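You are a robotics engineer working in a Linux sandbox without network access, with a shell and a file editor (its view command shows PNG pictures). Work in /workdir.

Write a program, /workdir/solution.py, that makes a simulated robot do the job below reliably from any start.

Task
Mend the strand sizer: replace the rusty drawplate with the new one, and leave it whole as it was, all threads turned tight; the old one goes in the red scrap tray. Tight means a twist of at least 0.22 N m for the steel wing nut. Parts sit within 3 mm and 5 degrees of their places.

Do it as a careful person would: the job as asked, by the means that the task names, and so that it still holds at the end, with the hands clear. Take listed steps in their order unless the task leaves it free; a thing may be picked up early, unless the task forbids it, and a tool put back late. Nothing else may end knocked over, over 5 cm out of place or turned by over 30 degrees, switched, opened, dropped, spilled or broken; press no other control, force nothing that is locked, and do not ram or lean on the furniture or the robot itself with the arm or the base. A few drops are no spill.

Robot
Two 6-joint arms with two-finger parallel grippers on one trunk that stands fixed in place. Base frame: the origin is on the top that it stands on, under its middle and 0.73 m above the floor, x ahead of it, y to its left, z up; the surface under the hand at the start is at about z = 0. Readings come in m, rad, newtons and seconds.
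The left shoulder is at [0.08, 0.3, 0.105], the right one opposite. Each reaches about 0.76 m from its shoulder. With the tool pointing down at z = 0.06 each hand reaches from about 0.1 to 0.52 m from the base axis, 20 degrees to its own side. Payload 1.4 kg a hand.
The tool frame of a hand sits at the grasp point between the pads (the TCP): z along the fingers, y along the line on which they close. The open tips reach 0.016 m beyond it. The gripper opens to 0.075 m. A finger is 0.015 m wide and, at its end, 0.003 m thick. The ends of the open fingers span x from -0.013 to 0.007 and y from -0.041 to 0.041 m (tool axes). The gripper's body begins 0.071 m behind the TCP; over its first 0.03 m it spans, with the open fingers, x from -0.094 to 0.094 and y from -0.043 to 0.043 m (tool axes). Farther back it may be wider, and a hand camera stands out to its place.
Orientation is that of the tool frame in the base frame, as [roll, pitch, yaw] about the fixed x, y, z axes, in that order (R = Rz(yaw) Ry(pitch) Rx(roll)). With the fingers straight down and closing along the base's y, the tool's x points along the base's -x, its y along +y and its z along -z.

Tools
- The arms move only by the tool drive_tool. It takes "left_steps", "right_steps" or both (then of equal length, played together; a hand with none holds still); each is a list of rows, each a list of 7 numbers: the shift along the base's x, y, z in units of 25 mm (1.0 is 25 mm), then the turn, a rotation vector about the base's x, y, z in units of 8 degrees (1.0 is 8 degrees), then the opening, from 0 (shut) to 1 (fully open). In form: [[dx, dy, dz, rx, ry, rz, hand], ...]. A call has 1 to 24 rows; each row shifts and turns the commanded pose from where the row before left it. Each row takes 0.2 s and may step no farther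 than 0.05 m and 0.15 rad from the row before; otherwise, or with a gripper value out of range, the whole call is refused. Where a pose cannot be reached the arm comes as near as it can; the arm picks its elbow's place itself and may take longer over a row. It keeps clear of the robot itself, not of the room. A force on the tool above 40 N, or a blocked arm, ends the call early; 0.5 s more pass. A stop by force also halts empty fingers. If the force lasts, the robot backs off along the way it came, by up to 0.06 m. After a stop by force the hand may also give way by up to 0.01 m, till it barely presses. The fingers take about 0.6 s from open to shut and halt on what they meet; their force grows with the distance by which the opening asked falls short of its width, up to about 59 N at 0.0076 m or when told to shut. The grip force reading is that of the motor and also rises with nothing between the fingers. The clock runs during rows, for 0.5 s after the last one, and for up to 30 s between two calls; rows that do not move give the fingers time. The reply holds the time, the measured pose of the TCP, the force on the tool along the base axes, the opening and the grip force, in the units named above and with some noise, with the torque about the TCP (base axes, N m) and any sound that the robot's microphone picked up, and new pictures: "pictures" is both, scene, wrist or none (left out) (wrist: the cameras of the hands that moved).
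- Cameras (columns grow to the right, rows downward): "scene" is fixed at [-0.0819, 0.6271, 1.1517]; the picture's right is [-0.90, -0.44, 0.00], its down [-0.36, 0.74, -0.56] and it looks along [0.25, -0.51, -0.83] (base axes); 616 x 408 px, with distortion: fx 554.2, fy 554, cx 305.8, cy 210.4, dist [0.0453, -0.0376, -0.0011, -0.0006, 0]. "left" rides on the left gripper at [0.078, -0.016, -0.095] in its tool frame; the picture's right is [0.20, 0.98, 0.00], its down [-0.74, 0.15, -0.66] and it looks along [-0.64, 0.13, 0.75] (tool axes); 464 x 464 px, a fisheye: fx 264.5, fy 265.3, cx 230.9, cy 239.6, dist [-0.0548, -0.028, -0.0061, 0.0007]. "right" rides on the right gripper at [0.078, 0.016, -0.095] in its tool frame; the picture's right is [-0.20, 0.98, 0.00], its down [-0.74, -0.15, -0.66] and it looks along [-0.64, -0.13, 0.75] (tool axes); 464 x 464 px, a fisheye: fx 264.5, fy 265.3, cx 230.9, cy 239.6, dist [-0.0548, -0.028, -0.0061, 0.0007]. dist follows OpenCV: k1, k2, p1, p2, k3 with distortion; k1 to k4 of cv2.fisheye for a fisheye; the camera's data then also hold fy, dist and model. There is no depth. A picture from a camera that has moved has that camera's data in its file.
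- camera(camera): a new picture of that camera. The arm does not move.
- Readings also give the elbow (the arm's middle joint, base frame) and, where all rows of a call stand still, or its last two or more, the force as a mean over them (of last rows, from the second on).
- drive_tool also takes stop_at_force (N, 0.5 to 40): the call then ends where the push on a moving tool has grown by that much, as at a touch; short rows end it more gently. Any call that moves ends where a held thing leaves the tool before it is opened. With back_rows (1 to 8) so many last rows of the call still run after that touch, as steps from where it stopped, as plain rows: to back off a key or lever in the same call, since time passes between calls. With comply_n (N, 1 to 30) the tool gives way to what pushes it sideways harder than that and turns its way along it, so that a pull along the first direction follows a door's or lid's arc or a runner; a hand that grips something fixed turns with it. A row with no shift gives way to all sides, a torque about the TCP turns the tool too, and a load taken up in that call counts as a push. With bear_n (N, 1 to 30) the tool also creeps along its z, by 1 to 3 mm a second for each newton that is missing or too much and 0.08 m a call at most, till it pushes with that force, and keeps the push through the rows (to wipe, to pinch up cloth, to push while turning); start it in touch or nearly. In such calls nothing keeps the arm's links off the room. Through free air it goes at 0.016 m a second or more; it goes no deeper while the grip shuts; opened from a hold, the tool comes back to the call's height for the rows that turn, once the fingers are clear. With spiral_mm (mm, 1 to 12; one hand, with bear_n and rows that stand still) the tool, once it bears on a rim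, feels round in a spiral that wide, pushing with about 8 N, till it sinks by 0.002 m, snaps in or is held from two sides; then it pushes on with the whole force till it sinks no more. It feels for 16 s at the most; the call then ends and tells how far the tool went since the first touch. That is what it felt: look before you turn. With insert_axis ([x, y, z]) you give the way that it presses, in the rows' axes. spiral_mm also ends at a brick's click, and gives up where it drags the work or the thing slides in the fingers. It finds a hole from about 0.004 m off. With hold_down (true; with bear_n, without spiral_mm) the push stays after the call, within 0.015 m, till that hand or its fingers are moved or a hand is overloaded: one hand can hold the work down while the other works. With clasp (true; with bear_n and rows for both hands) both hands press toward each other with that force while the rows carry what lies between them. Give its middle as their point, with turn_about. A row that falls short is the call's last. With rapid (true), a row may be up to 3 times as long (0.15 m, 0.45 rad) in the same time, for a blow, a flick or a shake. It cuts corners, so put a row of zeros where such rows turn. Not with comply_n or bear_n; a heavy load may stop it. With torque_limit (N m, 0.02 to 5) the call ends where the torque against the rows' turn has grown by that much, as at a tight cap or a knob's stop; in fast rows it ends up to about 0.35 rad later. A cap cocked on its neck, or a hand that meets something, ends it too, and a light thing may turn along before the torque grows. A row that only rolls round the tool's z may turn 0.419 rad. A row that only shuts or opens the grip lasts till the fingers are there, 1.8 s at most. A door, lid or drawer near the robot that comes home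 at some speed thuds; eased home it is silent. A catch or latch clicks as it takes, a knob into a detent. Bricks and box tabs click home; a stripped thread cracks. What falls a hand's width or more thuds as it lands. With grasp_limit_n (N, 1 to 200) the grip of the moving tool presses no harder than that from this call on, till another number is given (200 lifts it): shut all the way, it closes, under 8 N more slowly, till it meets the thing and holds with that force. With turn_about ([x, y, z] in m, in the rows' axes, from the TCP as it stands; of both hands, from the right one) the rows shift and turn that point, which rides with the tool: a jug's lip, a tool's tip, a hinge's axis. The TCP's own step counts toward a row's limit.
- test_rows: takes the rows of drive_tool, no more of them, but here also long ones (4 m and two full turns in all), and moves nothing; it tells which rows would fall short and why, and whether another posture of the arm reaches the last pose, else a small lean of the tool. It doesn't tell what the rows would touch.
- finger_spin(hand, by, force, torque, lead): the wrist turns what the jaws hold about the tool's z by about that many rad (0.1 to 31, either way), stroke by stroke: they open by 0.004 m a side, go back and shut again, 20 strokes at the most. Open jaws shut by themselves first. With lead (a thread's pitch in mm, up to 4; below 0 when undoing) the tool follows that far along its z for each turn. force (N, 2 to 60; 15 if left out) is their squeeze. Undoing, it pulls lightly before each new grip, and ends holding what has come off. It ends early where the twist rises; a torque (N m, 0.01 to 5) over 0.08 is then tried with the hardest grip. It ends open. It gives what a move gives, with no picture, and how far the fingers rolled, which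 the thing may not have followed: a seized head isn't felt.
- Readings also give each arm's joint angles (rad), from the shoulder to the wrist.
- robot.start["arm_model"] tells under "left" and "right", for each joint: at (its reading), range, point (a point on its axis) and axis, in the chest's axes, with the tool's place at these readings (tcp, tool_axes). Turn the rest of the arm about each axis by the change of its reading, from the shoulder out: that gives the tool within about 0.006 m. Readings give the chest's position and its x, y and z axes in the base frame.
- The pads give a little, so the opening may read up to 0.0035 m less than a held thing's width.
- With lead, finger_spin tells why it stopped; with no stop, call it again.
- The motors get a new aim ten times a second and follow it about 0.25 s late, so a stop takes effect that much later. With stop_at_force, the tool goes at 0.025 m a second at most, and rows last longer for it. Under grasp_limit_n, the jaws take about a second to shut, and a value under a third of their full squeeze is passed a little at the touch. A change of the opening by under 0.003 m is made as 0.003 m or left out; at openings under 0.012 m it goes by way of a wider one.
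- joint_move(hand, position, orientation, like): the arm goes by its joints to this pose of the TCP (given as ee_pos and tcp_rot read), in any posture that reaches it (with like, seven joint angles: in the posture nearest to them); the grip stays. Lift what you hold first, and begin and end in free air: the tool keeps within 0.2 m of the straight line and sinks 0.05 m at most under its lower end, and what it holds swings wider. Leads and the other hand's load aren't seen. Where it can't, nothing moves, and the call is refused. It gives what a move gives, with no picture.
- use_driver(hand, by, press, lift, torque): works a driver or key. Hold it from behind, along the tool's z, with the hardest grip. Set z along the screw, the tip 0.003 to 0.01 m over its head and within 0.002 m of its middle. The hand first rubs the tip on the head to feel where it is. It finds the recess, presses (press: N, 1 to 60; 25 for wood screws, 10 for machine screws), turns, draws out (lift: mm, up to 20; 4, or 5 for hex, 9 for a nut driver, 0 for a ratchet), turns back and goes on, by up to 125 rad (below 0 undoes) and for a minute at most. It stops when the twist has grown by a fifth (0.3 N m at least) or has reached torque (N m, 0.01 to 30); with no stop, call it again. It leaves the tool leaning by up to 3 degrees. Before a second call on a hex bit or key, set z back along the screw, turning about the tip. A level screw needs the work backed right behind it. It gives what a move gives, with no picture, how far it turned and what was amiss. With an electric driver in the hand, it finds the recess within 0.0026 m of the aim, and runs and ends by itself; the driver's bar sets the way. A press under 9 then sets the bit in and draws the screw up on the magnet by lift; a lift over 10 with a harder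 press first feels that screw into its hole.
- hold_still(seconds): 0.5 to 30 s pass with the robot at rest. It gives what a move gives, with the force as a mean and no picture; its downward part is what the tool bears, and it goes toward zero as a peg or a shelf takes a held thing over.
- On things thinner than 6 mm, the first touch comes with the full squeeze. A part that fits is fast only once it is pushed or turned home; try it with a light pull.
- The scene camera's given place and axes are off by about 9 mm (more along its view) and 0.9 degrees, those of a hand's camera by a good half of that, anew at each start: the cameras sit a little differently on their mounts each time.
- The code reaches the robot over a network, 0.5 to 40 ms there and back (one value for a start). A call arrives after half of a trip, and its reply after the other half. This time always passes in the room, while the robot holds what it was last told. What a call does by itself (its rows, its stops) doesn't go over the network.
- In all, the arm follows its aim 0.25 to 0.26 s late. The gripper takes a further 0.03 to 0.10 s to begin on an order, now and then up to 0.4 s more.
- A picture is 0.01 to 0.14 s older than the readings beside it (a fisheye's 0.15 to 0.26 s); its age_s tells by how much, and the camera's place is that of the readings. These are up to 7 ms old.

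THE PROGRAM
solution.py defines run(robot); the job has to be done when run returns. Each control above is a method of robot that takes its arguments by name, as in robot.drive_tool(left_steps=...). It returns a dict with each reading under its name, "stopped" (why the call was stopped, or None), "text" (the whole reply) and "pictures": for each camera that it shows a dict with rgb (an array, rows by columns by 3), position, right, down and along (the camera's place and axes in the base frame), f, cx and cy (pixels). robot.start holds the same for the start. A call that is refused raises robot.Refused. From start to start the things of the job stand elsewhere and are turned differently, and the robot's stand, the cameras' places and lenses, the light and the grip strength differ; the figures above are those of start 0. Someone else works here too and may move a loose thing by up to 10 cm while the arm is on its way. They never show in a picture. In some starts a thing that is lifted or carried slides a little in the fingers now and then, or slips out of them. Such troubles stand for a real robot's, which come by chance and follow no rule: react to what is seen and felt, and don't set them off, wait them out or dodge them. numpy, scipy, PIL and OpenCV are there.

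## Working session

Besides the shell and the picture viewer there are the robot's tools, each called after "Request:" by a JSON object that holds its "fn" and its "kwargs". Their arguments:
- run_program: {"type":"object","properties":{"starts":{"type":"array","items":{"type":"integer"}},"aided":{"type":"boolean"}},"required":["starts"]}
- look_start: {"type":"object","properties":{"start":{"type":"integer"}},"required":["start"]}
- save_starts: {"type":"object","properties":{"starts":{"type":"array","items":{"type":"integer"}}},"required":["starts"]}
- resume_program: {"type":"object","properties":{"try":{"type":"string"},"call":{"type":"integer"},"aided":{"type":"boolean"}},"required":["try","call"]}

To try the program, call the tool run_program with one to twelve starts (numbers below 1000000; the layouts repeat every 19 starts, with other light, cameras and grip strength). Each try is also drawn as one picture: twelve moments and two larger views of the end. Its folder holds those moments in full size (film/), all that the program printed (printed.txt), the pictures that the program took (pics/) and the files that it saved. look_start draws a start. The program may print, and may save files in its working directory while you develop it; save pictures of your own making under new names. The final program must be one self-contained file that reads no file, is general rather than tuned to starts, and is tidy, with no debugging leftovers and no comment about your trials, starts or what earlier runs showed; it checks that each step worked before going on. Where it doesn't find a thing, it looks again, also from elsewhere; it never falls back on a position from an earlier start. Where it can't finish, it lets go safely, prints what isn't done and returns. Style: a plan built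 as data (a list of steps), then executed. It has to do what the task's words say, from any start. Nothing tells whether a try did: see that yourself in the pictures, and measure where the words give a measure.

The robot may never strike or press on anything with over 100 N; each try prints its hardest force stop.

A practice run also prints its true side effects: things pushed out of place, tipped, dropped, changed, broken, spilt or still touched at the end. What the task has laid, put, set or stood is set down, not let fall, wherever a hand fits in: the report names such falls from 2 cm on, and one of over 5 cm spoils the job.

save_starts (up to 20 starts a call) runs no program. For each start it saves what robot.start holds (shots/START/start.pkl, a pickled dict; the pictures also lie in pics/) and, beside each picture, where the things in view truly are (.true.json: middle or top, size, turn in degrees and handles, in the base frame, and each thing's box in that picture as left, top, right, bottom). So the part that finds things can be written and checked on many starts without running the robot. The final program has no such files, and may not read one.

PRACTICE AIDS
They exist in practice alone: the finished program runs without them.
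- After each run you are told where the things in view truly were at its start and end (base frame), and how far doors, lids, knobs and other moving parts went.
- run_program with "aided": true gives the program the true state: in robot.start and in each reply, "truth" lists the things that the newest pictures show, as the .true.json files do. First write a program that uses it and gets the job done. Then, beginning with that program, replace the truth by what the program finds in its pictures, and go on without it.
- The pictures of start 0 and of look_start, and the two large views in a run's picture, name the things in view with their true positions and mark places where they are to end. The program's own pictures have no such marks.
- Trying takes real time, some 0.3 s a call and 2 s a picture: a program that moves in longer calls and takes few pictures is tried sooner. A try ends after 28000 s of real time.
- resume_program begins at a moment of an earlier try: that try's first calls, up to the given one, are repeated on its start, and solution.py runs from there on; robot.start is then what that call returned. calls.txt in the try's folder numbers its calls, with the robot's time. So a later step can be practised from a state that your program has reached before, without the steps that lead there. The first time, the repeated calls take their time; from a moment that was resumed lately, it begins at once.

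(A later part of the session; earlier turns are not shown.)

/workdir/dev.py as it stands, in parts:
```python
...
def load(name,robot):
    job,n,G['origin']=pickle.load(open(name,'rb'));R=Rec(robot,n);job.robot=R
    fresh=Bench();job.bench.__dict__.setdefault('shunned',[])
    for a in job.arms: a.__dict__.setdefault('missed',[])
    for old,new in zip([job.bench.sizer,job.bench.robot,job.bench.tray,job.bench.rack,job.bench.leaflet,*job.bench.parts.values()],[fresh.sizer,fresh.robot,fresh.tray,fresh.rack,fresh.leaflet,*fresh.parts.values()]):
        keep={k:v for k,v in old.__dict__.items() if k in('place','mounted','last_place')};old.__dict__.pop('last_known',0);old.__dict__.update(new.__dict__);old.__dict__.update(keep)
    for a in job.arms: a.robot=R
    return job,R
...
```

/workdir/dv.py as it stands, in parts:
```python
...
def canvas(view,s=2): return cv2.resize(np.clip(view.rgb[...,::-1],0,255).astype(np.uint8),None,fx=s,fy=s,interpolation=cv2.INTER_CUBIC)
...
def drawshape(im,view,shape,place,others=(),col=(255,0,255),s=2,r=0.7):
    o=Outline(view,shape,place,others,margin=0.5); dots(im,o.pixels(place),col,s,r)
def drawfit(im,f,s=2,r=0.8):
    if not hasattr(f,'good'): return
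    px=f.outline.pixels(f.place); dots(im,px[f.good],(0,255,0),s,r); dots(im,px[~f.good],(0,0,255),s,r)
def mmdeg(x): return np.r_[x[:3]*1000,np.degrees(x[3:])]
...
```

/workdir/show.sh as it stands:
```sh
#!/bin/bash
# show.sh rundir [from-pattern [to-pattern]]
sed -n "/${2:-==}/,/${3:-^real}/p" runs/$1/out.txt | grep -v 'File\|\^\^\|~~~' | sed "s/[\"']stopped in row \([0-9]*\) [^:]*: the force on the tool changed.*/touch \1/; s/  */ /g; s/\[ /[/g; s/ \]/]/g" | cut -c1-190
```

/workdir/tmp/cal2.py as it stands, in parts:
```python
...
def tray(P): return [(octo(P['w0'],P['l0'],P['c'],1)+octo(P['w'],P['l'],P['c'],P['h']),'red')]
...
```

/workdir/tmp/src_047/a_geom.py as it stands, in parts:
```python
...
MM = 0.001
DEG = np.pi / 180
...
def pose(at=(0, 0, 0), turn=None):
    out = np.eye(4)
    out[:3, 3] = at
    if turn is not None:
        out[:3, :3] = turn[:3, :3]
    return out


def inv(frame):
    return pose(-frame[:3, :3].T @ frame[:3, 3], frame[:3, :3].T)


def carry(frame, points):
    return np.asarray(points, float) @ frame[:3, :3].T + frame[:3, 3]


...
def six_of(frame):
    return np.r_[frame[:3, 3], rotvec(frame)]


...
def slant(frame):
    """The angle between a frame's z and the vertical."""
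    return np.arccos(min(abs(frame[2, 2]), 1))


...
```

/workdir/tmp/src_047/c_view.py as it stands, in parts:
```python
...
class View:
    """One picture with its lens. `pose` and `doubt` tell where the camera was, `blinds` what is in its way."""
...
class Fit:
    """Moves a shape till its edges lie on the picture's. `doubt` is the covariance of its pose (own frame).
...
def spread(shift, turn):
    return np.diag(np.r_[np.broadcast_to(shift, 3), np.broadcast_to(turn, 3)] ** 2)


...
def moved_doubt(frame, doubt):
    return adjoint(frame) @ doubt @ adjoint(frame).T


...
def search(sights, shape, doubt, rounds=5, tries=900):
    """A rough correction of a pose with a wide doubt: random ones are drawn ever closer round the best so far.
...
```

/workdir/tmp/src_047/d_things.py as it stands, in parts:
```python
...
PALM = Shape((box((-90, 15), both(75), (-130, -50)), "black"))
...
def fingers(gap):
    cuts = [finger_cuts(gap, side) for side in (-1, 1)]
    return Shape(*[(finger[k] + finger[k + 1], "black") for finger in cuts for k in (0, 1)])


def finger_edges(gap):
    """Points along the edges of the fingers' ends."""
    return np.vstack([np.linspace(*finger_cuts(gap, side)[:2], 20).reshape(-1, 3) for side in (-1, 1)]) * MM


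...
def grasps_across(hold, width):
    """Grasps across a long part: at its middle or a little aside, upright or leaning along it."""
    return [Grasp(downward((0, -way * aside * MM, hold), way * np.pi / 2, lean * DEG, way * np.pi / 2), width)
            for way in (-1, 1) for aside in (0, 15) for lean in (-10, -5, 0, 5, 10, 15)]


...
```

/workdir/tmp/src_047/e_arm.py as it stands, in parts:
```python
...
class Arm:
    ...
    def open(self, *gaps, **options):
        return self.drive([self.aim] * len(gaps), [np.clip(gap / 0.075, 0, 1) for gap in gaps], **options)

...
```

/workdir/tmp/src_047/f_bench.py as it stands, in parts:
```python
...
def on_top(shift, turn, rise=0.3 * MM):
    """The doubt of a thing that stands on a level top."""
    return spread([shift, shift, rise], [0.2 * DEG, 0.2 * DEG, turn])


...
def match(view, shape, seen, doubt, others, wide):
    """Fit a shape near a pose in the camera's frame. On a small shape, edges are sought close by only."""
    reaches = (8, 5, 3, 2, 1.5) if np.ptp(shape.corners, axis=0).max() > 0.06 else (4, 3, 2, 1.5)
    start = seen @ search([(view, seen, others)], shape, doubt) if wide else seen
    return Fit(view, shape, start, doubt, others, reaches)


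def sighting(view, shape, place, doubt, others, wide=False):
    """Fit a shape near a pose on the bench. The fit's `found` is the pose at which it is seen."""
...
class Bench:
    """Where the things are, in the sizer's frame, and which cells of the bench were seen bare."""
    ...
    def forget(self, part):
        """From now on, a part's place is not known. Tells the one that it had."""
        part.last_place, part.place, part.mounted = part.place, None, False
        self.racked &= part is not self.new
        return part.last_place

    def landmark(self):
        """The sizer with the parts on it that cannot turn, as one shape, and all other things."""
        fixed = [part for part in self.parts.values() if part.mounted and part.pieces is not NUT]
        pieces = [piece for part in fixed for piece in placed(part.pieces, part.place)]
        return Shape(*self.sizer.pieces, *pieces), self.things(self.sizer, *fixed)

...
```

```bash
cd /workdir && sed -n 195,232p runs/048_start252/calls.txt | tr '\n' ';'; echo; for r in 027_start113 030_start134 038_start191 038_start200 039_start200 043_start201 043_start223; do echo "=== $r"; grep -B4 "did not close" runs/$r/out.txt | sed 's/  */ /g' | cut -c1-170 | head -12; done
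```

```text
195 382.8 s camera;196 384.1 s drive_tool;197 385.9 s drive_tool;198 386.0 s camera;199 387.1 s drive_tool;200 387.8 s drive_tool;201 388.9 s drive_tool;202 389.9 s drive_tool;203 391.0 s drive_tool;204 391.9 s drive_tool;205 396.1 s drive_tool;206 397.0 s drive_tool;207 397.0 s camera;208 399.7 s drive_tool;209 399.8 s camera;210 402.6 s drive_tool;211 402.6 s camera;212 406.1 s drive_tool;213 406.9 s drive_tool;214 407.8 s drive_tool;215 407.8 s camera;216 410.1 s drive_tool;217 410.1 s camera;218 411.3 s drive_tool;219 412.1 s drive_tool;220 413.2 s drive_tool;221 415.3 s drive_tool;222 415.3 s camera;223 419.5 s test_rows;224 419.6 s test_rows;225 419.7 s test_rows;226 419.8 s test_rows;227 420.0 s test_rows;228 420.7 s drive_tool;229 423.6 s drive_tool;230 425.0 s drive_tool;231 425.0 s camera;232 426.4 s drive_tool;
=== 027_start113
 lower #403 t=637.6 above -0.6 tool [ -0.23 74.82 139.57] roll 90 lag [ 0.4 -0.6 1.9] F [ 1.59 -1.51 5.9 ] Tz -0.05 gap 17.8
 ! 404 ['stopped in row 4 (left hand): the force on the tool changed by as much as was asked; the comman']
 lower #404 t=638.9 above 3.0 tool [ -1.21 74.11 139.67] roll 90 lag [0. 0. 0.] F [-0.69 1.5 0.4 ] Tz 0.03 gap 17.8
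 stroke #406 t=642.2 None z 116.9 tool [ 1.65 75.1 139.45] roll -90 lag [1.9 1. 3.2] F [-1.9 0.21 9.3 ] Tz 0.04 gap 17.8
Trouble: the fingers did not close on the left wing nut
=== 030_start134
 settle #340 t=656.5 miss 0.9 tool [ 79.23 -13.62 38.71] roll 47 lag [ 0.7 -0.1 -0.4] F [-0.8 -0.3 0. ] Tz 0.00 gap 63.9
 look 342 right tool [ 74.27 -13.51 31.09] located True jump [ 0.24 -0.09 -0.06 0.02 -0.08 0.14]
 follow #342 t=657.5 new plate True [ 40.84 -51.34 27.06 1.14 119.2 1.5 ]
 settle #347 t=661.9 miss 2.5 tool [ 73.25 -13.44 30.48] roll 46 lag [ 3.7 -3.4 5.2] F [ 3.8 0.49 13.2 ] Tz 0.08 gap 63.9
Trouble: the fingers did not close on the new plate
=== 038_start191
 settle #318 t=606.0 miss 1.2 tool [ 66.16 -242.42 33.92] roll -77 lag [1.7 0.1 1.4] F [-0.5 0.4 1. ] Tz -0.01 gap 74.7
 look 320 right tool [ 62.6 -242.01 22.47] located False jump [-0. 0. 0. -0. -0. -0.]
 follow #320 t=606.9 new plate True [ 26.32 -214.58 8.73 -13.24 93.43 13.77]
 settle #321 t=608.2 miss 0.7 tool [ 64.11 -242.78 21.41] roll -76 lag [-0.8 -0. -0. ] F [-0.9 0.9 -0.7] Tz -0.04 gap 74.7
Trouble: the fingers did not close on the new plate
=== 038_start200
 settle #326 t=593.7 miss 2.0 tool [ -48.72 -184.64 33.16] roll -114 lag [-0.9 0.4 -0.1] F [-0.6 -0.2 0.1] Tz -0.00 gap 74.9
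 look 328 right tool [ -44.17 -181.89 23.33] located True jump [-0.25 0.37 0.19 0.1 0.03 0.04]
 follow #328 t=595.3 new plate True [ -71.14 -223.89 -0.61 -0.82 81.44 0.24]
 settle #333 t=599.6 miss 6.7 tool [ -42.98 -180.75 20.54] roll -115 lag [6.8 8. 5.2] F [-2.1 0.58 10.9 ] Tz 0.06 gap 74.9
Trouble: the fingers did not close on the new plate
=== 039_start200
 settle #323 t=605.5 miss 1.0 tool [ -48.67 -178.88 31.76] roll 63 lag [ 0.2 1.6 -0. ] F [ 1. -0.29 0.7 ] Tz 0.05 gap 74.5
 look 325 right tool [ -46.71 -179.76 24.65] located False jump [ 0. 0. -0. -0. -0. -0.]
 follow #325 t=606.8 new plate True [ -71.61 -217.14 0.83 -0.64 82.02 -0.91]
 settle #326 t=608.0 miss 2.4 tool [ -46.82 -179.89 21.57] roll 63 lag [-0.4 -0.3 5.3] F [-9.45 -6.28 23.4 ] Tz 0.68 gap 73.8
Trouble: the fingers did not close on the new plate
--
 settle #378 t=717.5 miss 1.9 tool [ -61.55 -243.56 31.91] roll -102 lag [-0.9 0.7 0.2] F [ 0.1 0.2 -0.3] Tz 0.00 gap 74.9
 look 380 right tool [ -59.08 -244.57 20.51] located False jump [ 0. 0. -0. 0. -0. 0.]
 follow #380 t=719.2 new plate True [ -79.16 -204.19 -0.5 4.72 81.24 -4.47]
 settle #381 t=720.2 miss 2.1 tool [ -59.76 -244.76 20.04] roll -102 lag [-2.7 0.4 1.3] F [-0.99 -1.81 14.3 ] Tz 0.08 gap 74.9
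Trouble: the fingers did not close on the new plate
=== 043_start201
 settle #351 t=633.5 miss 1.7 tool [ 113.55 -199.79 29.53] roll -75 lag [-1.9 -4.5 -0.3] F [-1.19 -0.61 -0.1 ] Tz 0.01 gap 63.9
 look 353 right tool [ 114.56 -199.95 19.87] located False jump [0. 0. 0. 0. 0. 0.]
 follow #353 t=634.9 new plate True [ 82.21 -163.03 3.33 -3.35 93.98 2.64]
 settle #355 t=636.8 miss 3.3 tool [ 114.17 -199.69 18.39] roll -75 lag [ 1.9 -3.8 6. ] F [-0.88 -2.81 19.3 ] Tz -0.12 gap 63.7
Trouble: the fingers did not close on the new plate
=== 043_start223
 settle #417 t=757.5 miss 0.8 tool [ -52.61 -179.93 33.9 ] roll 48 lag [ 0.5 0. -2.4] F [ 0.3 -0.3 -1. ] Tz 0.01 gap 74.9
 look 419 right tool [ -52.33 -179.86 25.46] located False jump [-0. 0. 0. -0. -0. -0.]
 follow #419 t=759.0 new plate True [ -77.55 -179.26 2.47 0.38 83.04 -1.45]
 settle #420 t=760.1 miss 2.3 tool [ -52. -180.03 21.92] roll 48 lag [-0.1 0.3 3.6] F [-8.48 -7.82 25.6 ] Tz 0.51 gap 74.5
Trouble: the fingers did not close on the new plate
--
 settle #455 t=829.7 miss 1.2 tool [ -43.21 -179.72 34.52] roll 47 lag [ 0.3 0.4 -1.2] F [-0.3 0.2 -0.2] Tz -0.02 gap 74.9
 look 457 right tool [ -44.21 -180.32 25.09] located False jump [-0. 0. 0. -0. -0. -0.]
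 follow #457 t=831.1 new plate True [ -67.96 -178.38 3.87 2.72 82.51 -4.49]
 settle #458 t=832.3 miss 1.7 tool [ -43.78 -180.8 24.13] roll 47 lag [-2.2 0.2 0.8] F [-6.09 -3.12 11.3 ] Tz 0.43 gap 74.1
Trouble: the fingers did not close on the new plate
```

```bash
cd /workdir && sed -n 186,204p runs/048_start253/calls.txt | tr '\n' ';'; echo; python3 - <<'E'
import glob,pickle,numpy as np
# duration of grip calls and reading in earlier dev logs
rows=[]
for f in sorted(glob.glob('runs/03[0-9]_start*/log.pkl'))[:60]:
    try: L=pickle.load(open(f,'rb'))
    except Exception as e: continue
    for i,(n,k,r) in enumerate(L):
        if n=='drive_tool' and k.get('grasp_limit_n')==200:
            side='left' if 'left_steps' in k else 'right'
            st=k[side+'_steps']
            rows.append((round(st[0][6]*75-4,1), r[side+'_finger_gap']*1000, r[side+'_finger_force'], r['clock']-L[i-1][2].get('clock',0), f, i))
a=np.array([r[:4] for r in rows])
for w in np.unique(a[:,0]):
    b=a[a[:,0]==w]; print(w,len(b),'gap',np.percentile(b[:,1],[0,1,50,99,100]).round(1),'F',np.percentile(b[:,2],[0,1,50,100]).round(1),'dt',np.percentile(b[:,3],[0,50,99,100]).round(2))
for r in rows:
    if not -4.5<r[1]-r[0]<2 or r[2]<30: print(r)
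E
```

```text
186 379.1 s drive_tool;187 380.4 s drive_tool;188 380.4 s camera;189 381.7 s drive_tool;190 383.6 s drive_tool;191 383.6 s camera;192 384.8 s drive_tool;193 385.5 s drive_tool;194 386.6 s drive_tool;195 387.5 s drive_tool;196 388.6 s drive_tool;197 392.6 s drive_tool;198 393.6 s drive_tool;199 393.6 s camera;200 396.3 s drive_tool;201 396.3 s camera;202 398.9 s drive_tool;203 399.0 s camera;204 404.2 s drive_tool;
3.0 90 gap [1.8 1.8 2.  2.2 2.2] F [49.9 50.3 54.2 60.5] dt [  0.9    1.15 468.3  498.2 ]
11.3 6 gap [10.4 10.4 10.6 10.8 10.8] F [32.7 32.9 42.2 47.8] dt [0.9 1.3 1.4 1.4]
14.2 1 gap [13.7 13.7 13.7 13.7 13.7] F [45.5 45.5 45.5 45.5] dt [1.4 1.4 1.4 1.4]
16.0 2 gap [15.2 15.2 15.2 15.3 15.3] F [47.5 47.6 51.5 55.5] dt [1.1 1.2 1.3 1.3]
19.0 1592 gap [17.  17.  17.5 18.  18. ] F [34.  34.7 42.8 53. ] dt [9.0000e-01 1.3000e+00 1.7000e+00 1.2797e+03]
21.4 132 gap [19.9 20.  20.8 21.  21. ] F [40.5 40.9 46.9 58.9] dt [1.   1.25 1.64 1.7 ]
34.0 70 gap [33.  33.  33.2 33.5 33.6] F [40.8 41.1 46.2 58.8] dt [1.   1.25 1.5  1.5 ]
49.0 1 gap [48.1 48.1 48.1 48.1 48.1] F [40.6 40.6 40.6 40.6] dt [1.1 1.1 1.1 1.1]
55.0 21 gap [45.8 45.8 54.5 55.  55. ] F [ 0.   0.  46.4 51.4] dt [0.9 1.2 1.4 1.4]
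(55.0, 46.699999999999996, 5.7, 1.2000000000000455, 'runs/030_start134/log.pkl', 348)
(55.0, 45.900000000000006, 0.0, 1.2999999999999545, 'runs/038_start191/log.pkl', 322)
(55.0, 46.5, 1.6, 1.1000000000000227, 'runs/038_start200/log.pkl', 334)
(55.0, 47.6, 9.0, 1.2000000000000455, 'runs/039_start200/log.pkl', 327)
(55.0, 45.8, 0.0, 1.2999999999999545, 'runs/039_start200/log.pkl', 382)
```

```bash
cd /workdir && cat > solution.py <<'E'
def run(robot):
    r = robot.start
    print("at the reply:", r["right_finger_gap"], r["right_finger_force"])
    for _ in range(2):
        r = robot.hold_still(seconds=0.5)
        print("0.5 s later:", r["right_finger_gap"], r["right_finger_force"])
E
```

```text
(no output)
```

Request:
{"fn": "resume_program", "kwargs": {"try": "048_start252", "call": 202}}

```text
start 252: the program ran to its end; ended at 392 s after 2 calls; force stops 0; side effects: none; picture: runs/049_start252/film.png
truly, at the start (base frame, m): new drawplate middle [0.28, -0.24, 0.034], turned -90.0 degrees; green clamp bar middle [0.28, 0.01, 0.088], turned -90.0 degrees; brass collar middle [0.28, 0.084, 0.103], turned -90.0 degrees; brass collar middle [0.28, -0.064, 0.103], turned -90.0 degrees; steel wing nut middle [0.28, 0.084, 0.122], turned -90.0 degrees; steel wing nut middle [0.28, -0.064, 0.122], turned -90.0 degrees; rusty drawplate middle [0.28, 0.01, 0.052], turned -90.0 degrees; sizer scrap top [0.3, 0.27, 0.004], turned -90.0 degrees; red scrap tray middle [0.3, 0.27, 0.015], turned -90.0 degrees; leaflet middle [0.594, 0.038, 0.133], turned -100.0 degrees
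truly, at the end (base frame, m): new drawplate middle [0.28, -0.24, 0.034], turned -90.0 degrees; green clamp bar middle [0.28, 0.01, 0.088], turned -90.0 degrees; brass collar middle [0.191, 0.18, 0.007], turned -120.0 degrees; brass collar middle [0.28, -0.064, 0.103], turned -90.0 degrees; steel wing nut middle [0.386, -0.091, 0.012], turned -125.0 degrees; sizer scrap top [0.3, 0.27, 0.004], turned -90.0 degrees; red scrap tray middle [0.3, 0.27, 0.015], turned -90.0 degrees; leaflet middle [0.594, 0.038, 0.133], turned -100.0 degrees
at the reply: 0.0535 0.0
0.5 s later: 0.0535 0.1
0.5 s later: 0.0535 0.0
```

```bash
cd /workdir && cp tmp/solution_047.py solution.py
```

```text
(no output)
```

```bash
cd /workdir && python3 - <<'E'
import glob,re,numpy as np
rows=[]
for f in sorted(glob.glob('runs/03[0-9]_start*/out.txt')+glob.glob('runs/04[0-9]_start*/out.txt')):
    L=open(f).read().split('\n'); step=None
    for i,l in enumerate(L):
        if l.startswith('=='): step=l.split()[1]; name=l
        if l.startswith('  grip #') and step in('3','4'):
            t=[float(x) for x in re.search(r'tool \[([^\]]*)\]',l).group(1).split()]
            s=L[i-1]
            m=re.search(r'tool \[([^\]]*)\]',s); ts=[float(x) for x in m.group(1).split()] if m else [0,0,0]
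            for k in L[i+1:i+6]:
                if 'felt' in k:
                    h=[float(x) for x in re.search(r'held \[([^\]]*)\]',k).group(1).split()]
                    if t[2]>100: rows.append((int(step),ts[2],t[2],h[2],'True' in k))
                    break
a=np.array(rows,float); print(len(a))
for st in (3,4):
    b=a[a[:,0]==st]
    for c,n in ((1,'settled z'),(2,'z after grip'),(3,'held z seen')): print(st,n,np.percentile(b[:,c],[0,5,25,50,75,95,100]).round(1))
E
./show.sh 038_start191 "== 4" "== 5"
```

```text
96
3 settled z [113.7 113.9 114.1 114.4 114.7 115.1 115.2]
3 z after grip [113.6 113.7 114.  114.3 114.6 114.8 115. ]
3 held z seen [17.6 17.6 18.  18.3 18.7 18.9 29.1]
4 settled z [113.6 113.8 114.  114.4 114.7 115.  115.3]
4 z after grip [113.5 113.6 114.  114.2 114.6 115.  115.6]
4 held z seen [17.4 17.6 18.  18.2 18.7 19.5 19.9]
== 4 take_off right collar call 176 t=338.1 real 1153
 choose #176 t=338.1 right collar right [0. 0. 18.5] w 21/42 makeshift 0.00 lean 0 roll 43
 go #178 t=346.9 tool [16.77 369.6 166.2] roll 0 lag [1.2 0.4 1.1] F [-0.4 -0.7 -0.1] Tz 0.01 gap 42.9
 go #181 t=354.2 tool [1.17 -75.45 150.9] roll 44 lag [1.2 -1.4 0.3] F [-1.5 -0.8 -0.4] Tz 0.00 gap 40.3
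 look 183 right tool [0.2 -76.06 149.94] located True jump [-0.29 -0.63 -0.07 -0.13 0. -0.15]
 settle #184 t=356.7 miss 0.7 tool [0.47 -73.95 150.27] roll 43 lag [1. -1.4 -0.8] F [-0.8 -0.6 -0.5] Tz 0.00 gap 43.3
 look 186 right tool [0.63 -74.08 117.63] located True jump [0.21 -0.73 -0.03 -0.09 -0.05 -0.06]
 settle #187 t=359.8 miss 0.5 tool [-0.03 -73.52 114.37] roll 43 lag [1.4 -0.5 0.2] F [1. -0.2 0.8] Tz 0.03 gap 43.3
 grip #188 t=361.0 tool [-0.71 -73.28 113.97] roll 43 lag [0.7 -0.3 -0.2] F [-0.7 -0.5 -0.2] Tz 0.02 gap 20.7
 look 190 right tool [0.19 -72.83 152.19] located True jump [0.01 0.03 -0.18 0.03 0.01 -0.05]
 felt True held [0.27 -0.46 17.93] change [-0.32 0.41 0.03 0.02 -0.11 -0.24] at [0.62 -73.04 134.26 0.31 -0.24 -0.28]
 truth [('ss collar', 0, -73, 141, -90.0, 0)]
 lift #190 t=363.0 tool [0.19 -72.83 152.19] roll 43 lag [1.5 -0. -0.9] F [-0.6 -0.3 -0.9] Tz -0.02 gap 20.7
 choose #190 t=363.0 clamp bar right [0. 0. 19.5] w 34/55 makeshift 0.00 lean 0 roll 34
 parking #190 t=363.0 clamp bar [-110. -0. 0. 0. 0. 0.]
 parking #190 t=363.0 right collar [70. -210. 0. 0. 0. 0.]
 go #192 t=371.3 tool [73.69 -210.25 47.86] roll 80 lag [4. -0.7 -0.2] F [-0. -0.7 0.1] Tz -0.02 gap 20.7
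 look 193 right tool [73.69 -210.25 47.86] located False jump [0. 0. 0. 0. 0. 0.]
 felt True held [0.25 -0.26 17.93] change [-0.2 0.01 0. 0.13 -0.03 0.18] at [73.99 -210.58 29.94 0.02 -0.52 0.35]
 truth [('ss collar', 74, -209, 37, -90.0, 0)]
 settle #194 t=372.6 miss 0.6 tool [70.16 -209.16 33.03] roll 79 lag [3.3 -0.2 -0.1] F [-0.7 -1.3 0.7] Tz 0.00 gap 20.7
 ! 196 [touch 5
 lower #196 t=375.1 above -0.2 tool [68.69 -210.66 17.77] roll 79 lag [0. 0. 0.] F [0.7 -0.8 0.7] Tz -0.03 gap 20.7
 release #199 t=378.1 tool [68.75 -209.35 39.96] roll 79 lag [0.2 0.4 0.3] F [-0.3 0.6 -1.1] Tz -0.02 gap 42.9
 look 200 right tool [68.75 -209.35 39.96] located False jump [0. 0. 0. 0. 0. 0.]
 truth [('ss collar', 69, -210, 7, -90.0, 0)]
 follow #200 t=378.1 right collar True [68.08 -210.77 0.2 -0. 0. -0.02]
== 5 take_off clamp bar call 200 t=378.1 real 1304
```

```bash
cd /workdir && cat > solution.py <<'E'
def run(robot):
    r = robot.start
    print("at the reply:", r["right_finger_gap"], r["right_finger_force"], r["right_ee_pos"], r["right_wrist_force"])
    for _ in range(2):
        r = robot.hold_still(seconds=0.5)
        print("0.5 s later:", r["right_finger_gap"], r["right_finger_force"])
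    robot.camera(camera="right")
E
```

```text
(no output)
```

Request:
{"fn": "resume_program", "kwargs": {"try": "048_start253", "call": 194}}

```text
start 253: the program ran to its end; ended at 389 s after 3 calls; force stops 0; side effects: sizer bar is still touched; picture: runs/050_start253/film.png
truly, at the start (base frame, m): new drawplate middle [0.23, -0.29, 0.034], turned -90.0 degrees; green clamp bar middle [0.23, -0.04, 0.088], turned -90.0 degrees; brass collar middle [0.23, 0.034, 0.103], turned -90.0 degrees; brass collar middle [0.23, -0.114, 0.103], turned -90.0 degrees; steel wing nut middle [0.23, 0.034, 0.122], turned -90.0 degrees; steel wing nut middle [0.23, -0.114, 0.122], turned -90.0 degrees; rusty drawplate middle [0.23, -0.04, 0.052], turned -90.0 degrees; sizer scrap top [0.25, 0.22, 0.004], turned -90.0 degrees; red scrap tray middle [0.25, 0.22, 0.015], turned -90.0 degrees; leaflet middle [0.502, -0.111, 0.133], turned -74.0 degrees; narrow key stave middle [0.335, 0.72, 0.073], turned 180.0 degrees
truly, at the end (base frame, m): new drawplate middle [0.23, -0.29, 0.034], turned -90.0 degrees; green clamp bar middle [0.231, -0.04, 0.088], turned -90.0 degrees; brass collar middle [0.23, -0.114, 0.103], turned -90.0 degrees; steel wing nut middle [0.141, 0.143, 0.012], turned -122.0 degrees; steel wing nut middle [0.33, -0.172, 0.012], turned -120.0 degrees; rusty drawplate middle [0.23, -0.04, 0.052], turned -90.0 degrees; sizer scrap top [0.25, 0.22, 0.004], turned -90.0 degrees; red scrap tray middle [0.25, 0.22, 0.015], turned -90.0 degrees; leaflet middle [0.502, -0.111, 0.133], turned -74.0 degrees; narrow key stave middle [0.335, 0.72, 0.073], turned 180.0 degrees
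at the reply: 0.033 55.6 [0.2264, -0.1025, 0.1127] [-0.1, 0.2, -0.6]
0.5 s later: 0.033 55.4
0.5 s later: 0.033 55.1
```

```bash
cd /workdir && cp tmp/solution_047.py solution.py; cat dv.py; cat runs/048_start254/pics/292_left.json
```

```text
import sys; sys.path[:0]=['/workdir/src','/workdir']
import pickle, time
from c_view import *
from sheet import sheet
np.set_printoptions(precision=2,suppress=True,linewidth=170)
def toolpose(r,h): return pose(r[h+'_ee_pos'],Rotation.from_euler('xyz',r[h+'_tcp_rot']).as_matrix())
def canvas(view,s=2): return cv2.resize(np.clip(view.rgb[...,::-1],0,255).astype(np.uint8),None,fx=s,fy=s,interpolation=cv2.INTER_CUBIC)
def dots(im,px,col,s=2,r=1):
    for p in px: cv2.circle(im,tuple(np.round(((p+.5)*s-.5)*16).astype(int).tolist()),int(r*16),col,-1,cv2.LINE_AA,4)
def drawshape(im,view,shape,place,others=(),col=(255,0,255),s=2,r=0.7):
    o=Outline(view,shape,place,others,margin=0.5); dots(im,o.pixels(place),col,s,r)
def drawfit(im,f,s=2,r=0.8):
    if not hasattr(f,'good'): return
    px=f.outline.pixels(f.place); dots(im,px[f.good],(0,255,0),s,r); dots(im,px[~f.good],(0,0,255),s,r)
def mmdeg(x): return np.r_[x[:3]*1000,np.degrees(x[3:])]
def label(im,t): cv2.putText(im,str(t),(3,18),0,.6,(0,255,255),2); return im
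{"position": [0.2082, 0.2753, 0.1794], "right": [0.96, 0.2684, -0.0803], "down": [0.2445, -0.6628, 0.7077], "along": [0.1368, -0.6991, -0.7019], "f": 264.5, "cx": 230.9, "cy": 239.6, "fy": 265.3, "dist": [-0.0548, -0.028, -0.0061, 0.0007], "model": "fisheye", "age_s": 0.235}
```

```bash
cd /workdir && ls runs/050_start253/pics | tail -4; cat > tmp/off.py <<'E'
import sys,json,glob; sys.path[:0]=['/workdir']
from dv import *
from g_job import *
from PIL import Image
def load(p):
    s=json.load(open(p+'.json')); s['rgb']=np.array(Image.open(p+'.png').convert('RGB')); return View(s)
NOM={'right':pose((0.078,0.016,-0.095),Rotation.from_matrix(np.column_stack([[-0.20,0.98,0],[-0.74,-0.15,-0.66],[-0.64,-0.13,0.75]])).as_matrix()),
     'left':pose((0.078,-0.016,-0.095),Rotation.from_matrix(np.column_stack([[0.20,0.98,0],[-0.74,0.15,-0.66],[-0.64,0.13,0.75]])).as_matrix())}
def hand_of(v,side,gap,start=None):
    h=inv(NOM[side]) if start is None else start
    return match(v,fingers(gap),h,moved_doubt(inv(h),spread(4.5*MM,0.5*DEG)),[(PALM,h)],start is None)
E
cat > tmp/q253.py <<'E'
from off import *
R='runs/048_start253/pics/'
hs=[]
for n in ('000','025','028','031','236','238','241'):
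    f=hand_of(load(R+n+'_right'),'right',0.075); print(n,round(f.match,2),f.count,mmdeg(six_of(inv(NOM['right'])@inv(f.place)))); hs.append(f.place)
b=Bench(); b.sizer.place=pose()
for n in ('left wing nut','right wing nut','left collar'): b.forget(b.parts[n])
ims=[]
for p,gap in ((R+'225_right',.043),(R+'228_right',.043),(sorted(glob.glob('runs/050_start253/pics/*_right.png'))[-1][:-4],.034),(R+'245_right',.043),(R+'248_right',.043)):
    v=load(p); v.pose=pose((-0.23,0.04,0))@v.read; v.doubt=spread(10*MM,3*DEG)
    v.blinds=[(fingers(gap),hs[0]),(PALM,hs[0])]
    sh,oth=b.landmark(); f=sighting(v,sh,pose(),spread(.5*MM,.2*DEG),oth,True)
    f=Fit(v,sh,f.place,spread(3*MM,1*DEG),v.blinds,(3,2,1.5))
    tool=inv(f.place)@hs[0]
    print(p[-14:],round(f.match,2),f.count,'tool',tool[:3,3]*1000,'lean',np.degrees(slant(tool)),'tips',carry(tool,finger_edges(gap))[:,2].min()*1000)
    im=canvas(v,2);drawfit(im,f);drawshape(im,v,fingers(gap),hs[0]);ims.append(im)
cv2.imwrite('tmp/sh.jpg',np.hstack(ims[1:3]))
E
export OMP_NUM_THREADS=1 OPENBLAS_NUM_THREADS=1; PYTHONPATH=tmp timeout 300 python3 tmp/q253.py
```

```text
235_right.json
235_right.pngTraceback (most recent call last):
  File "/workdir/tmp/q253.py", line 1, in <module>
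    from off import *
  File "/workdir/tmp/off.py", line 2, in <module>
    from dv import *
  File "/workdir/dv.py", line 3, in <module>
    from c_view import *
  File "/workdir/src/c_view.py", line 1, in <module>
    from b_solids import *  # dev
    ^^^^^^^^^^^^^^^^^^^^^^
  File "/workdir/src/b_solids.py", line 1, in <module>
    from a_geom import *  # dev
    ^^^^^^^^^^^^^^^^^^^^
  File "/workdir/src/a_geom.py", line 5, in <module>
    import cv2
ModuleNotFoundError: No module named 'cv2'
```

View /workdir/tmp/sh.jpg

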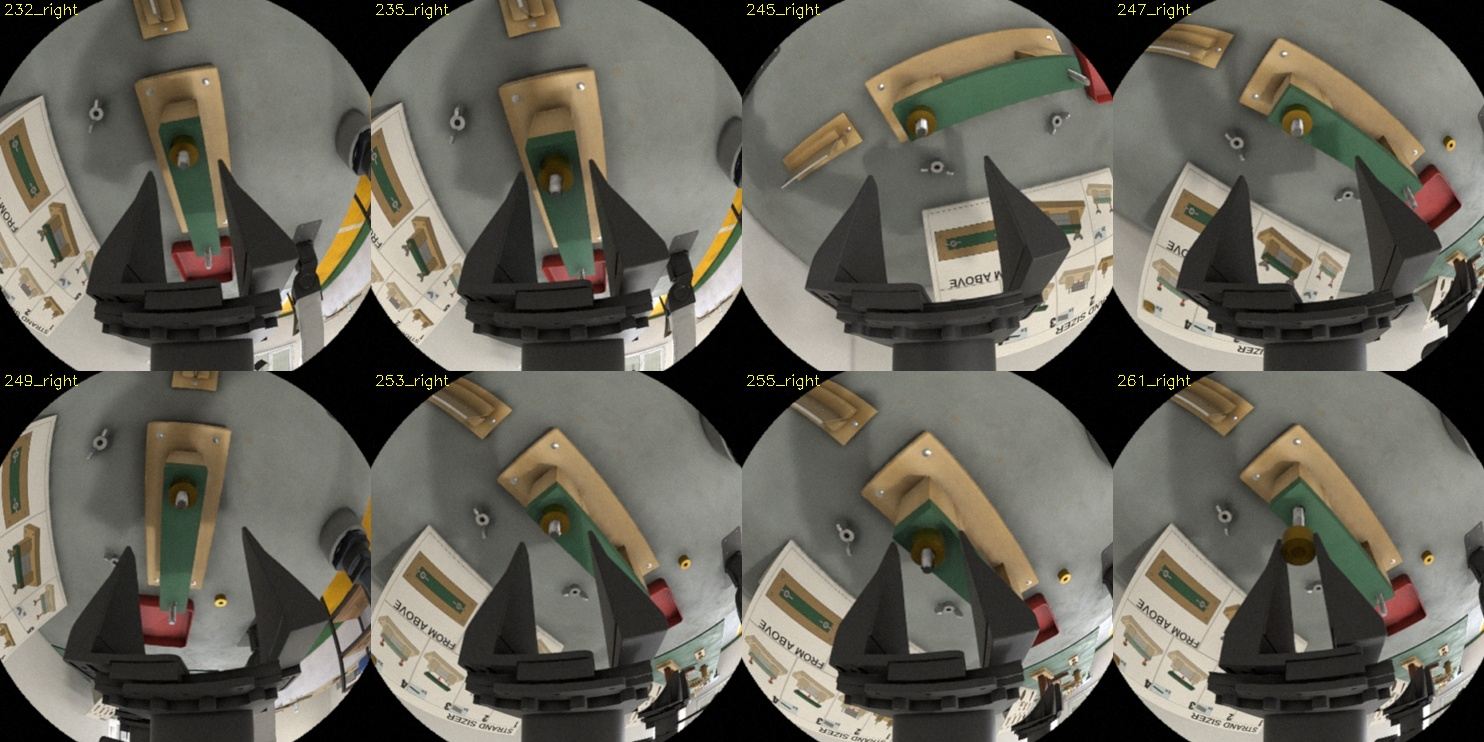

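```bash
cd /workdir && export OMP_NUM_THREADS=1 OPENBLAS_NUM_THREADS=1; timeout 300 python3 tmp/q253.py
```

```text
000 0.96 190 [ 0.25  1.1  -3.08 -0.33  0.06  0.1 ]
025 0.98 209 [-0.27  1.06 -3.   -0.26  0.28  0.14]
028 0.97 209 [-0.52  1.22 -3.24 -0.25  0.38  0.1 ]
031 0.99 244 [-0.43  1.27 -3.16 -0.26  0.33  0.03]
236 0.96 209 [-0.12  1.31 -3.07 -0.19  0.23  0.1 ]
238 0.98 229 [-0.7   1.26 -3.24 -0.23  0.46  0.11]
241 0.93 217 [-0.5   1.3  -3.07 -0.15  0.35  0.08]
pics/225_right 0.92 452 tool [ -2.89 -74.41 150.47] lean 1.2055325374774326 tips 134.55279252246714
pics/228_right 0.92 418 tool [  0.23 -74.61 117.72] lean 0.36468414641463665 tips 102.25663088214408
pics/235_right 0.91 359 tool [  0.3  -73.19 112.58] lean 0.1810304806398006 tips 97.14063167365178
pics/245_right 0.78 412 tool [ -2.53 -74.1  148.41] lean 0.6533488278213821 tips 132.74907602680207
pics/248_right 0.78 367 tool [  0.66 -74.63 117.84] lean 0.10802913963602573 tips 102.40391620590196
```

```bash
cd /workdir && cat > tmp/q254.py <<'E'
from off import *
R='runs/048_start254/pics/'
h=hand_of(load(R+'012_left'),'left',0.075).place
b=Bench(); b.sizer.place=pose(); b.tray.place=pose((0.02,0.26,0))
ims=[]
for n,gap in (('010',.075),('012',.075),('015',.075),('292',.003),('308',.003),('311',.003)):
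    v=load(R+n+'_left'); v.pose=pose((-0.23,0.09,0))@v.read; v.doubt=spread(10*MM,3*DEG)
    v.blinds=[(fingers(gap),h),(PALM,h)]
    if gap<.01: v.blinds.append((b.parts['rusty plate'].shape,h@inv(grasps_across(50*MM,3*MM)[2].tool)))
    f=sighting(v,b.tray.looks,b.tray.place,on_top(8*MM,6*DEG,3*MM),[b.sizer],True)
    g=Fit(v,b.tray.looks,f.place,spread(3*MM,1*DEG),v.blinds,(5,3,2,1.5))
    print(n,round(f.match,2),round(f.firm,2),f.count,round(g.match,2),round(g.firm,2),g.count,mmdeg(six_of(f.found)))
    im=canvas(v,2);drawfit(im,g);ims.append(im)
cv2.imwrite('tmp/sh.jpg',np.vstack([np.hstack(ims[:3]),np.hstack(ims[3:])])[::1,::1][::1], [1,80])
im=cv2.imread('tmp/sh.jpg');cv2.imwrite('tmp/sh.jpg',cv2.resize(im,None,fx=.65,fy=.65,interpolation=cv2.INTER_AREA))
E
export OMP_NUM_THREADS=1 OPENBLAS_NUM_THREADS=1; timeout 300 python3 tmp/q254.py; grep -h "follow.*scrap tray" runs/03[0-9]_*/out.txt runs/04*/out.txt | awk '{print $6}' | sort | uniq -c; grep -h "follow.*scrap tray" runs/038_*/out.txt | cut -c1-120;  grep -h "find.*scrap tray" runs/038_*/out.txt | cut -c1-120
```

```text
010 0.96 0.95 190 0.96 0.95 190 [  4.35 263.49 -17.98   0.97   3.43   1.58]
012 0.8 0.65 186 0.8 0.65 187 [ 11.87 260.8  -15.8   -0.22   4.72   4.33]
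015 0.86 0.75 210 0.85 0.74 209 [ 17.53 266.94 -16.93  -0.88   3.12   4.71]
292 0.69 0.24 216 0.69 0.25 216 [  9.18 259.21 -19.38   1.28   4.39   2.84]
308 0.71 0.26 151 0.7 0.26 149 [ 10.93 246.68 -11.14  -0.12   3.61   1.98]
311 0.66 0.16 206 0.66 0.16 206 [  8.64 259.28 -18.25   1.39   4.3    2.91]
     53 True
  follow #239 t=424.0 scrap tray True [ 22.7  259.25  -0.92   0.    -0.    -0.25]
  follow #241 t=436.1 scrap tray True [ 18.11 263.21  -4.01   0.     0.     0.07]
  follow #242 t=439.7 scrap tray True [ 19.5  261.9   -3.37   0.     0.    -0.21]
  follow #253 t=428.9 scrap tray True [ 17.76 259.76  -3.41   0.     0.    -0.32]
  follow #245 t=420.2 scrap tray True [ 18.22 261.97  -2.14   0.    -0.     0.04]
  follow #243 t=426.2 scrap tray True [ 19.01 260.8   -4.66   0.     0.    -0.05]
  follow #248 t=435.1 scrap tray True [ 19.01 261.08  -2.13  -0.    -0.     0.23]
  follow #253 t=443.7 scrap tray True [ 18.73 259.74  -1.98  -0.    -0.    -0.08]
  follow #258 t=452.5 scrap tray True [ 17.92 258.82  -1.53  -0.     0.    -0.24]
  follow #263 t=461.2 scrap tray True [ 18.33 260.25  -1.66   0.     0.    -0.19]
  follow #268 t=470.0 scrap tray True [ 19.3  259.99  -0.83   0.    -0.    -0.03]
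  follow #254 t=475.2 scrap tray True [ 17.4  262.55  -0.61   0.     0.     0.  ]
  follow #259 t=529.0 scrap tray True [ 21.48 261.87  -2.35   0.    -0.    -0.16]
  follow #262 t=456.1 scrap tray True [ 18.43 260.8   -3.55   0.     0.    -0.29]
  follow #258 t=480.1 scrap tray True [ 18.26 261.16  -4.29   0.     0.    -0.1 ]
  follow #253 t=457.0 scrap tray True [ 19.   259.09  -2.24   0.     0.    -0.28]
  follow #243 t=426.1 scrap tray True [ 19.62 260.55  -4.63   0.     0.    -0.07]
  find #21 t=37.2 scrap tray True [ 18.76 259.61  -3.88  -0.     0.     0.52]
  find #21 t=39.0 scrap tray True [ 20.68 258.03  -2.69  -0.     0.     0.03]
  find #21 t=35.1 scrap tray True [ 20.23 258.49  -1.87  -0.     0.     0.07]
  find #21 t=38.4 scrap tray True [ 19.67 260.12  -1.25  -0.     0.     0.29]
  find #21 t=37.2 scrap tray True [ 16.5  260.03  -1.99  -0.     0.     0.54]
  find #21 t=36.2 scrap tray True [ 17.99 260.42  -2.48  -0.     0.     0.53]
  find #21 t=36.3 scrap tray True [ 19.43 260.59  -1.25  -0.     0.     0.3 ]
  find #21 t=38.8 scrap tray True [ 18.04 260.    -2.96  -0.     0.     0.39]
  find #27 t=45.6 scrap tray True [ 20.05 259.08  -1.94  -0.     0.     0.  ]
  find #21 t=38.4 scrap tray True [ 19.   260.51  -1.95  -0.     0.     0.41]
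  find #22 t=38.5 scrap tray True [ 19.54 260.42  -1.04  -0.     0.     0.25]
  find #21 t=37.8 scrap tray True [ 18.24 260.13  -3.33  -0.     0.     0.53]
```

View /workdir/tmp/sh.jpg

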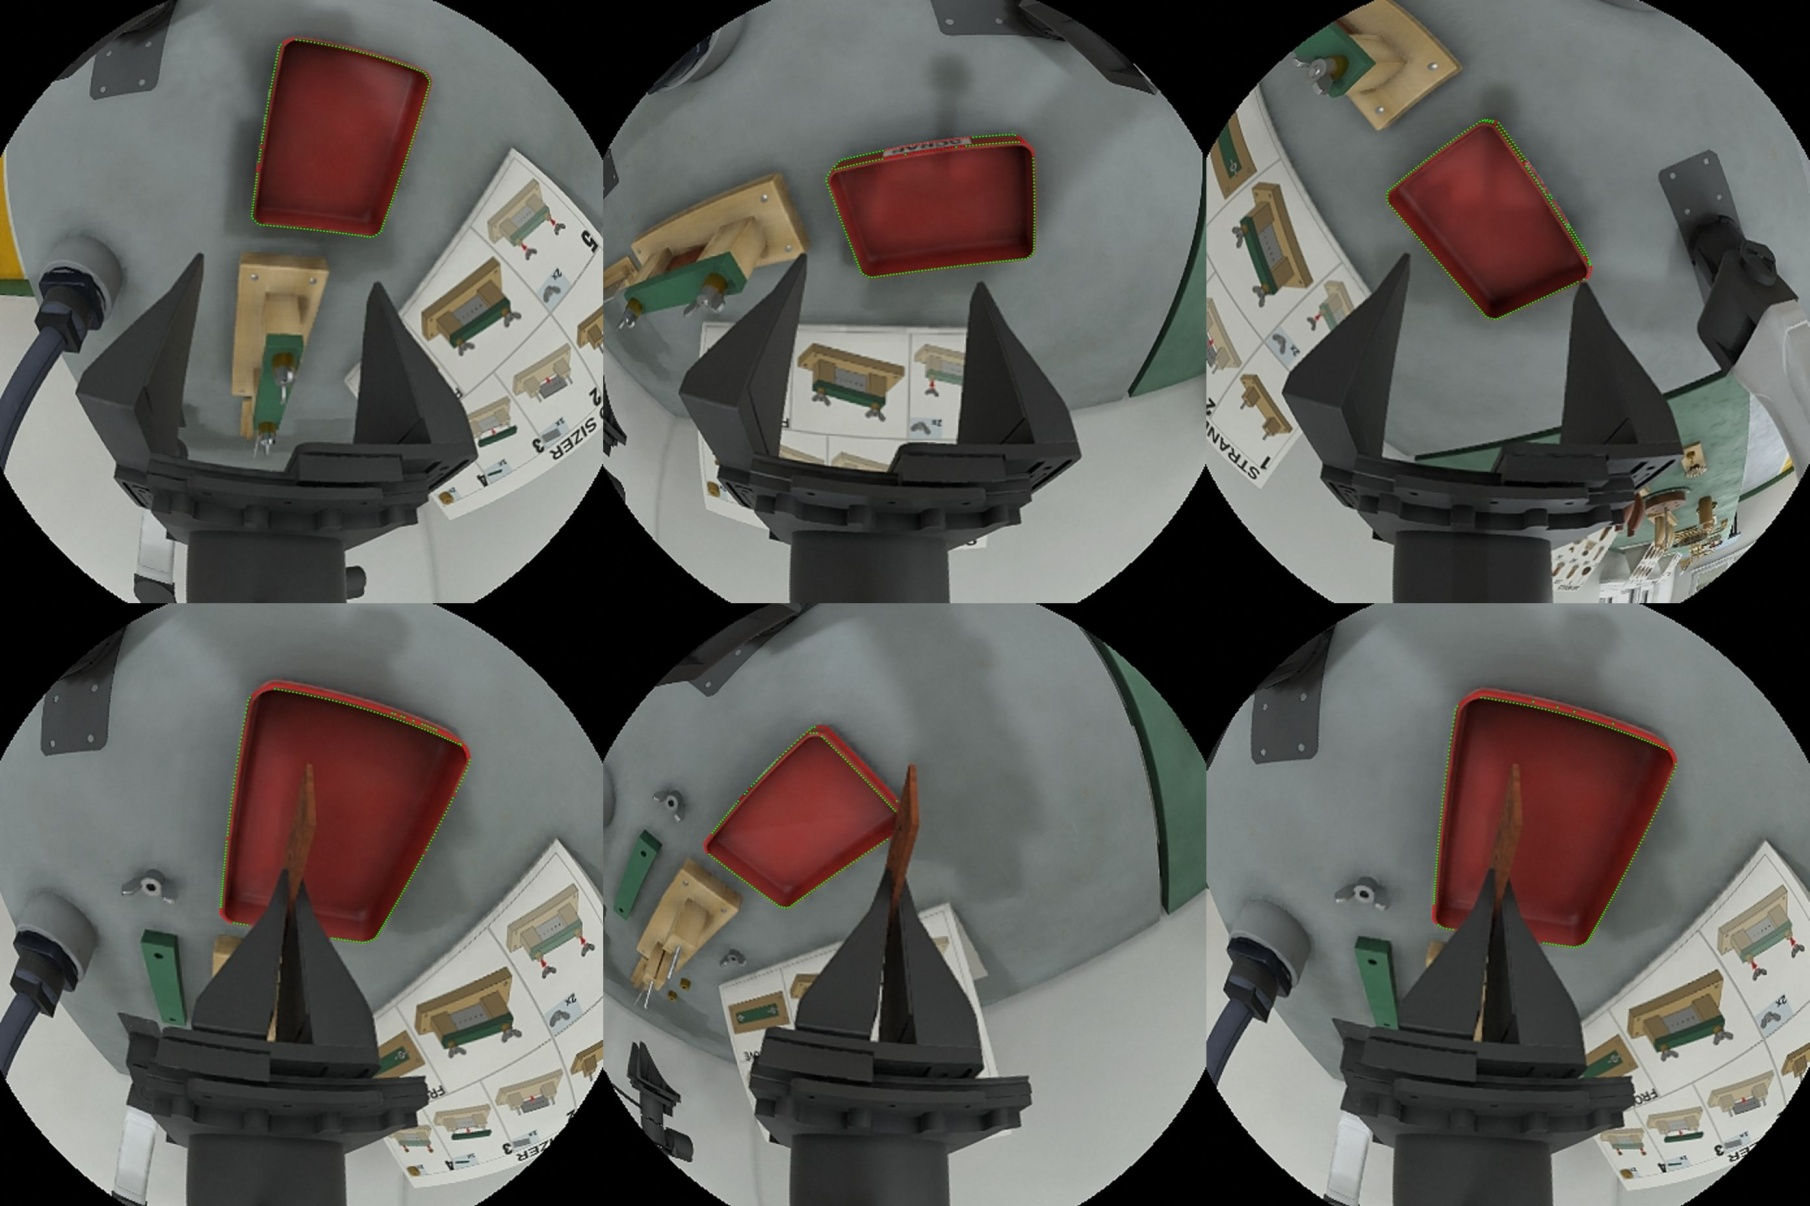

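```bash
cd /workdir && cat src/b_solids.py | head -90; cat > tmp/qtray.py <<'E'
from off import *
import re,os
cases=[]
for f in sorted(glob.glob('runs/0[2-4][0-9]_start*/out.txt')):
    for m in re.finditer(r'follow #(\d+) t=\S+ scrap tray',open(f).read()):
        p=os.path.dirname(f)+f'/views/{int(m.group(1)):04d}.pkl'
        if os.path.exists(p): cases.append(p); break
print(len(cases))
out=[]
for p in cases:
    d=pickle.load(open(p,'rb'))
    if d['load']!='rusty plate': continue
    out.append((p.split('/')[1],d))
pickle.dump(out,open('tmp/traycases.pkl','wb')); print(len(out))
E
timeout 300 python3 tmp/qtray.py
```

```text
from a_geom import *  # dev


# ---------------------------------------------------------------- solids

# Colours as (log red/green, log blue/green), which shadows hardly change.
TINT = {"grey": (0, 0), "steel": (0, 0), "black": (0, 0), "wood": (0.26, -0.45), "green": (-0.45, -0.30),
        "brass": (0.25, -1.20), "rust": (0.80, -0.55), "red": (1.05, -0.10)}
COLOURS = list(TINT)
TINTS = np.array(list(TINT.values()), float)


class Shape:
    """A rigid thing made of convex pieces, each given by its corners (mm) and its colour."""

    def __init__(self, *pieces):
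        self.pieces = pieces
        planes, starts, ends, sides, owner = [], [], [], [], []
        count = 0
        for index, (corners, _) in enumerate(pieces):
            hull = ConvexHull(np.asarray(corners, float) * MM)
            starts.append(sum(map(len, planes)))
            planes.append(np.unique(hull.equations.round(7), axis=0))
            for face, others in enumerate(hull.neighbors):
                for k, other in enumerate(others):
                    normals = hull.equations[[face, other], :3]
                    if other > face and normals[0] @ normals[1] < 0.99999:
                        ends.append(np.delete(hull.simplices[face], k) + count)
                        sides.append(normals)
                        owner.append(index)
            count += len(corners)
        self.corners = np.vstack([corners for corners, _ in pieces]) * MM
        self.planes, self.starts = np.vstack(planes), np.array(starts)
        self.ends, self.sides, self.owner = np.array(ends), np.array(sides), np.array(owner)
        self.sharp = (self.sides[:, 0] * self.sides[:, 1]).sum(1) < 0.6
        self.colour = np.array([COLOURS.index(colour) for _, colour in pieces])

    def cast(self, eye, rays):
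        """How far each ray goes before it meets the shape, and the piece that it meets."""
        slope = rays @ self.planes[:, :3].T
        reach = -(self.planes[:, :3] @ eye + self.planes[:, 3]) / np.where(abs(slope) < 1e-9, 1e-9, slope)
        enter = np.maximum.reduceat(np.where(slope < 0, reach, -np.inf), self.starts, axis=1)
        leave = np.minimum.reduceat(np.where(slope >= 0, reach, np.inf), self.starts, axis=1)
        depth = np.where((enter < leave) & (enter > 0), enter, np.inf)
        return depth.min(1), depth.argmin(1)

    def holds(self, points, depth=0.0):
        """Which points are inside the shape, at least this deep."""
        heights = points @ self.planes[:, :3].T + self.planes[:, 3]
        return (np.maximum.reduceat(heights, self.starts, axis=1) < -depth).any(1)

    def outline(self, eye, spacing, most):
        """Sample the edges that face the eye, at least `spacing` rad apart: edge numbers and shares along them."""
        a, b = self.corners[self.ends[:, 0]], self.corners[self.ends[:, 1]]
        facing = (self.sides * (eye - a)[:, None]).sum(2) > 0
        drawn = np.flatnonzero((facing[:, 0] != facing[:, 1]) | (self.sharp & facing[:, 0]))
        seen = np.linalg.norm(unit(a - eye) - unit(b - eye), axis=1)[drawn]
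        counts = np.ceil(seen / max(spacing, seen.sum() / most) - 0.25).astype(int)
        edges = np.repeat(drawn, counts)
        order = np.arange(len(edges)) - np.repeat(np.cumsum(counts) - counts, counts)
        return edges, (order + 0.5) / np.repeat(counts, counts)


def box(xs, ys, zs):
    return [(x, y, z) for x in xs for y in ys for z in zs]


def drum(radius, zs, y=0.0, sides=16):
    angles = np.arange(sides) * 2 * np.pi / sides
    return [(radius * np.cos(a), y + radius * np.sin(a), z) for z in zs for a in angles]


def both(size):
    return -size, size
59
59
```

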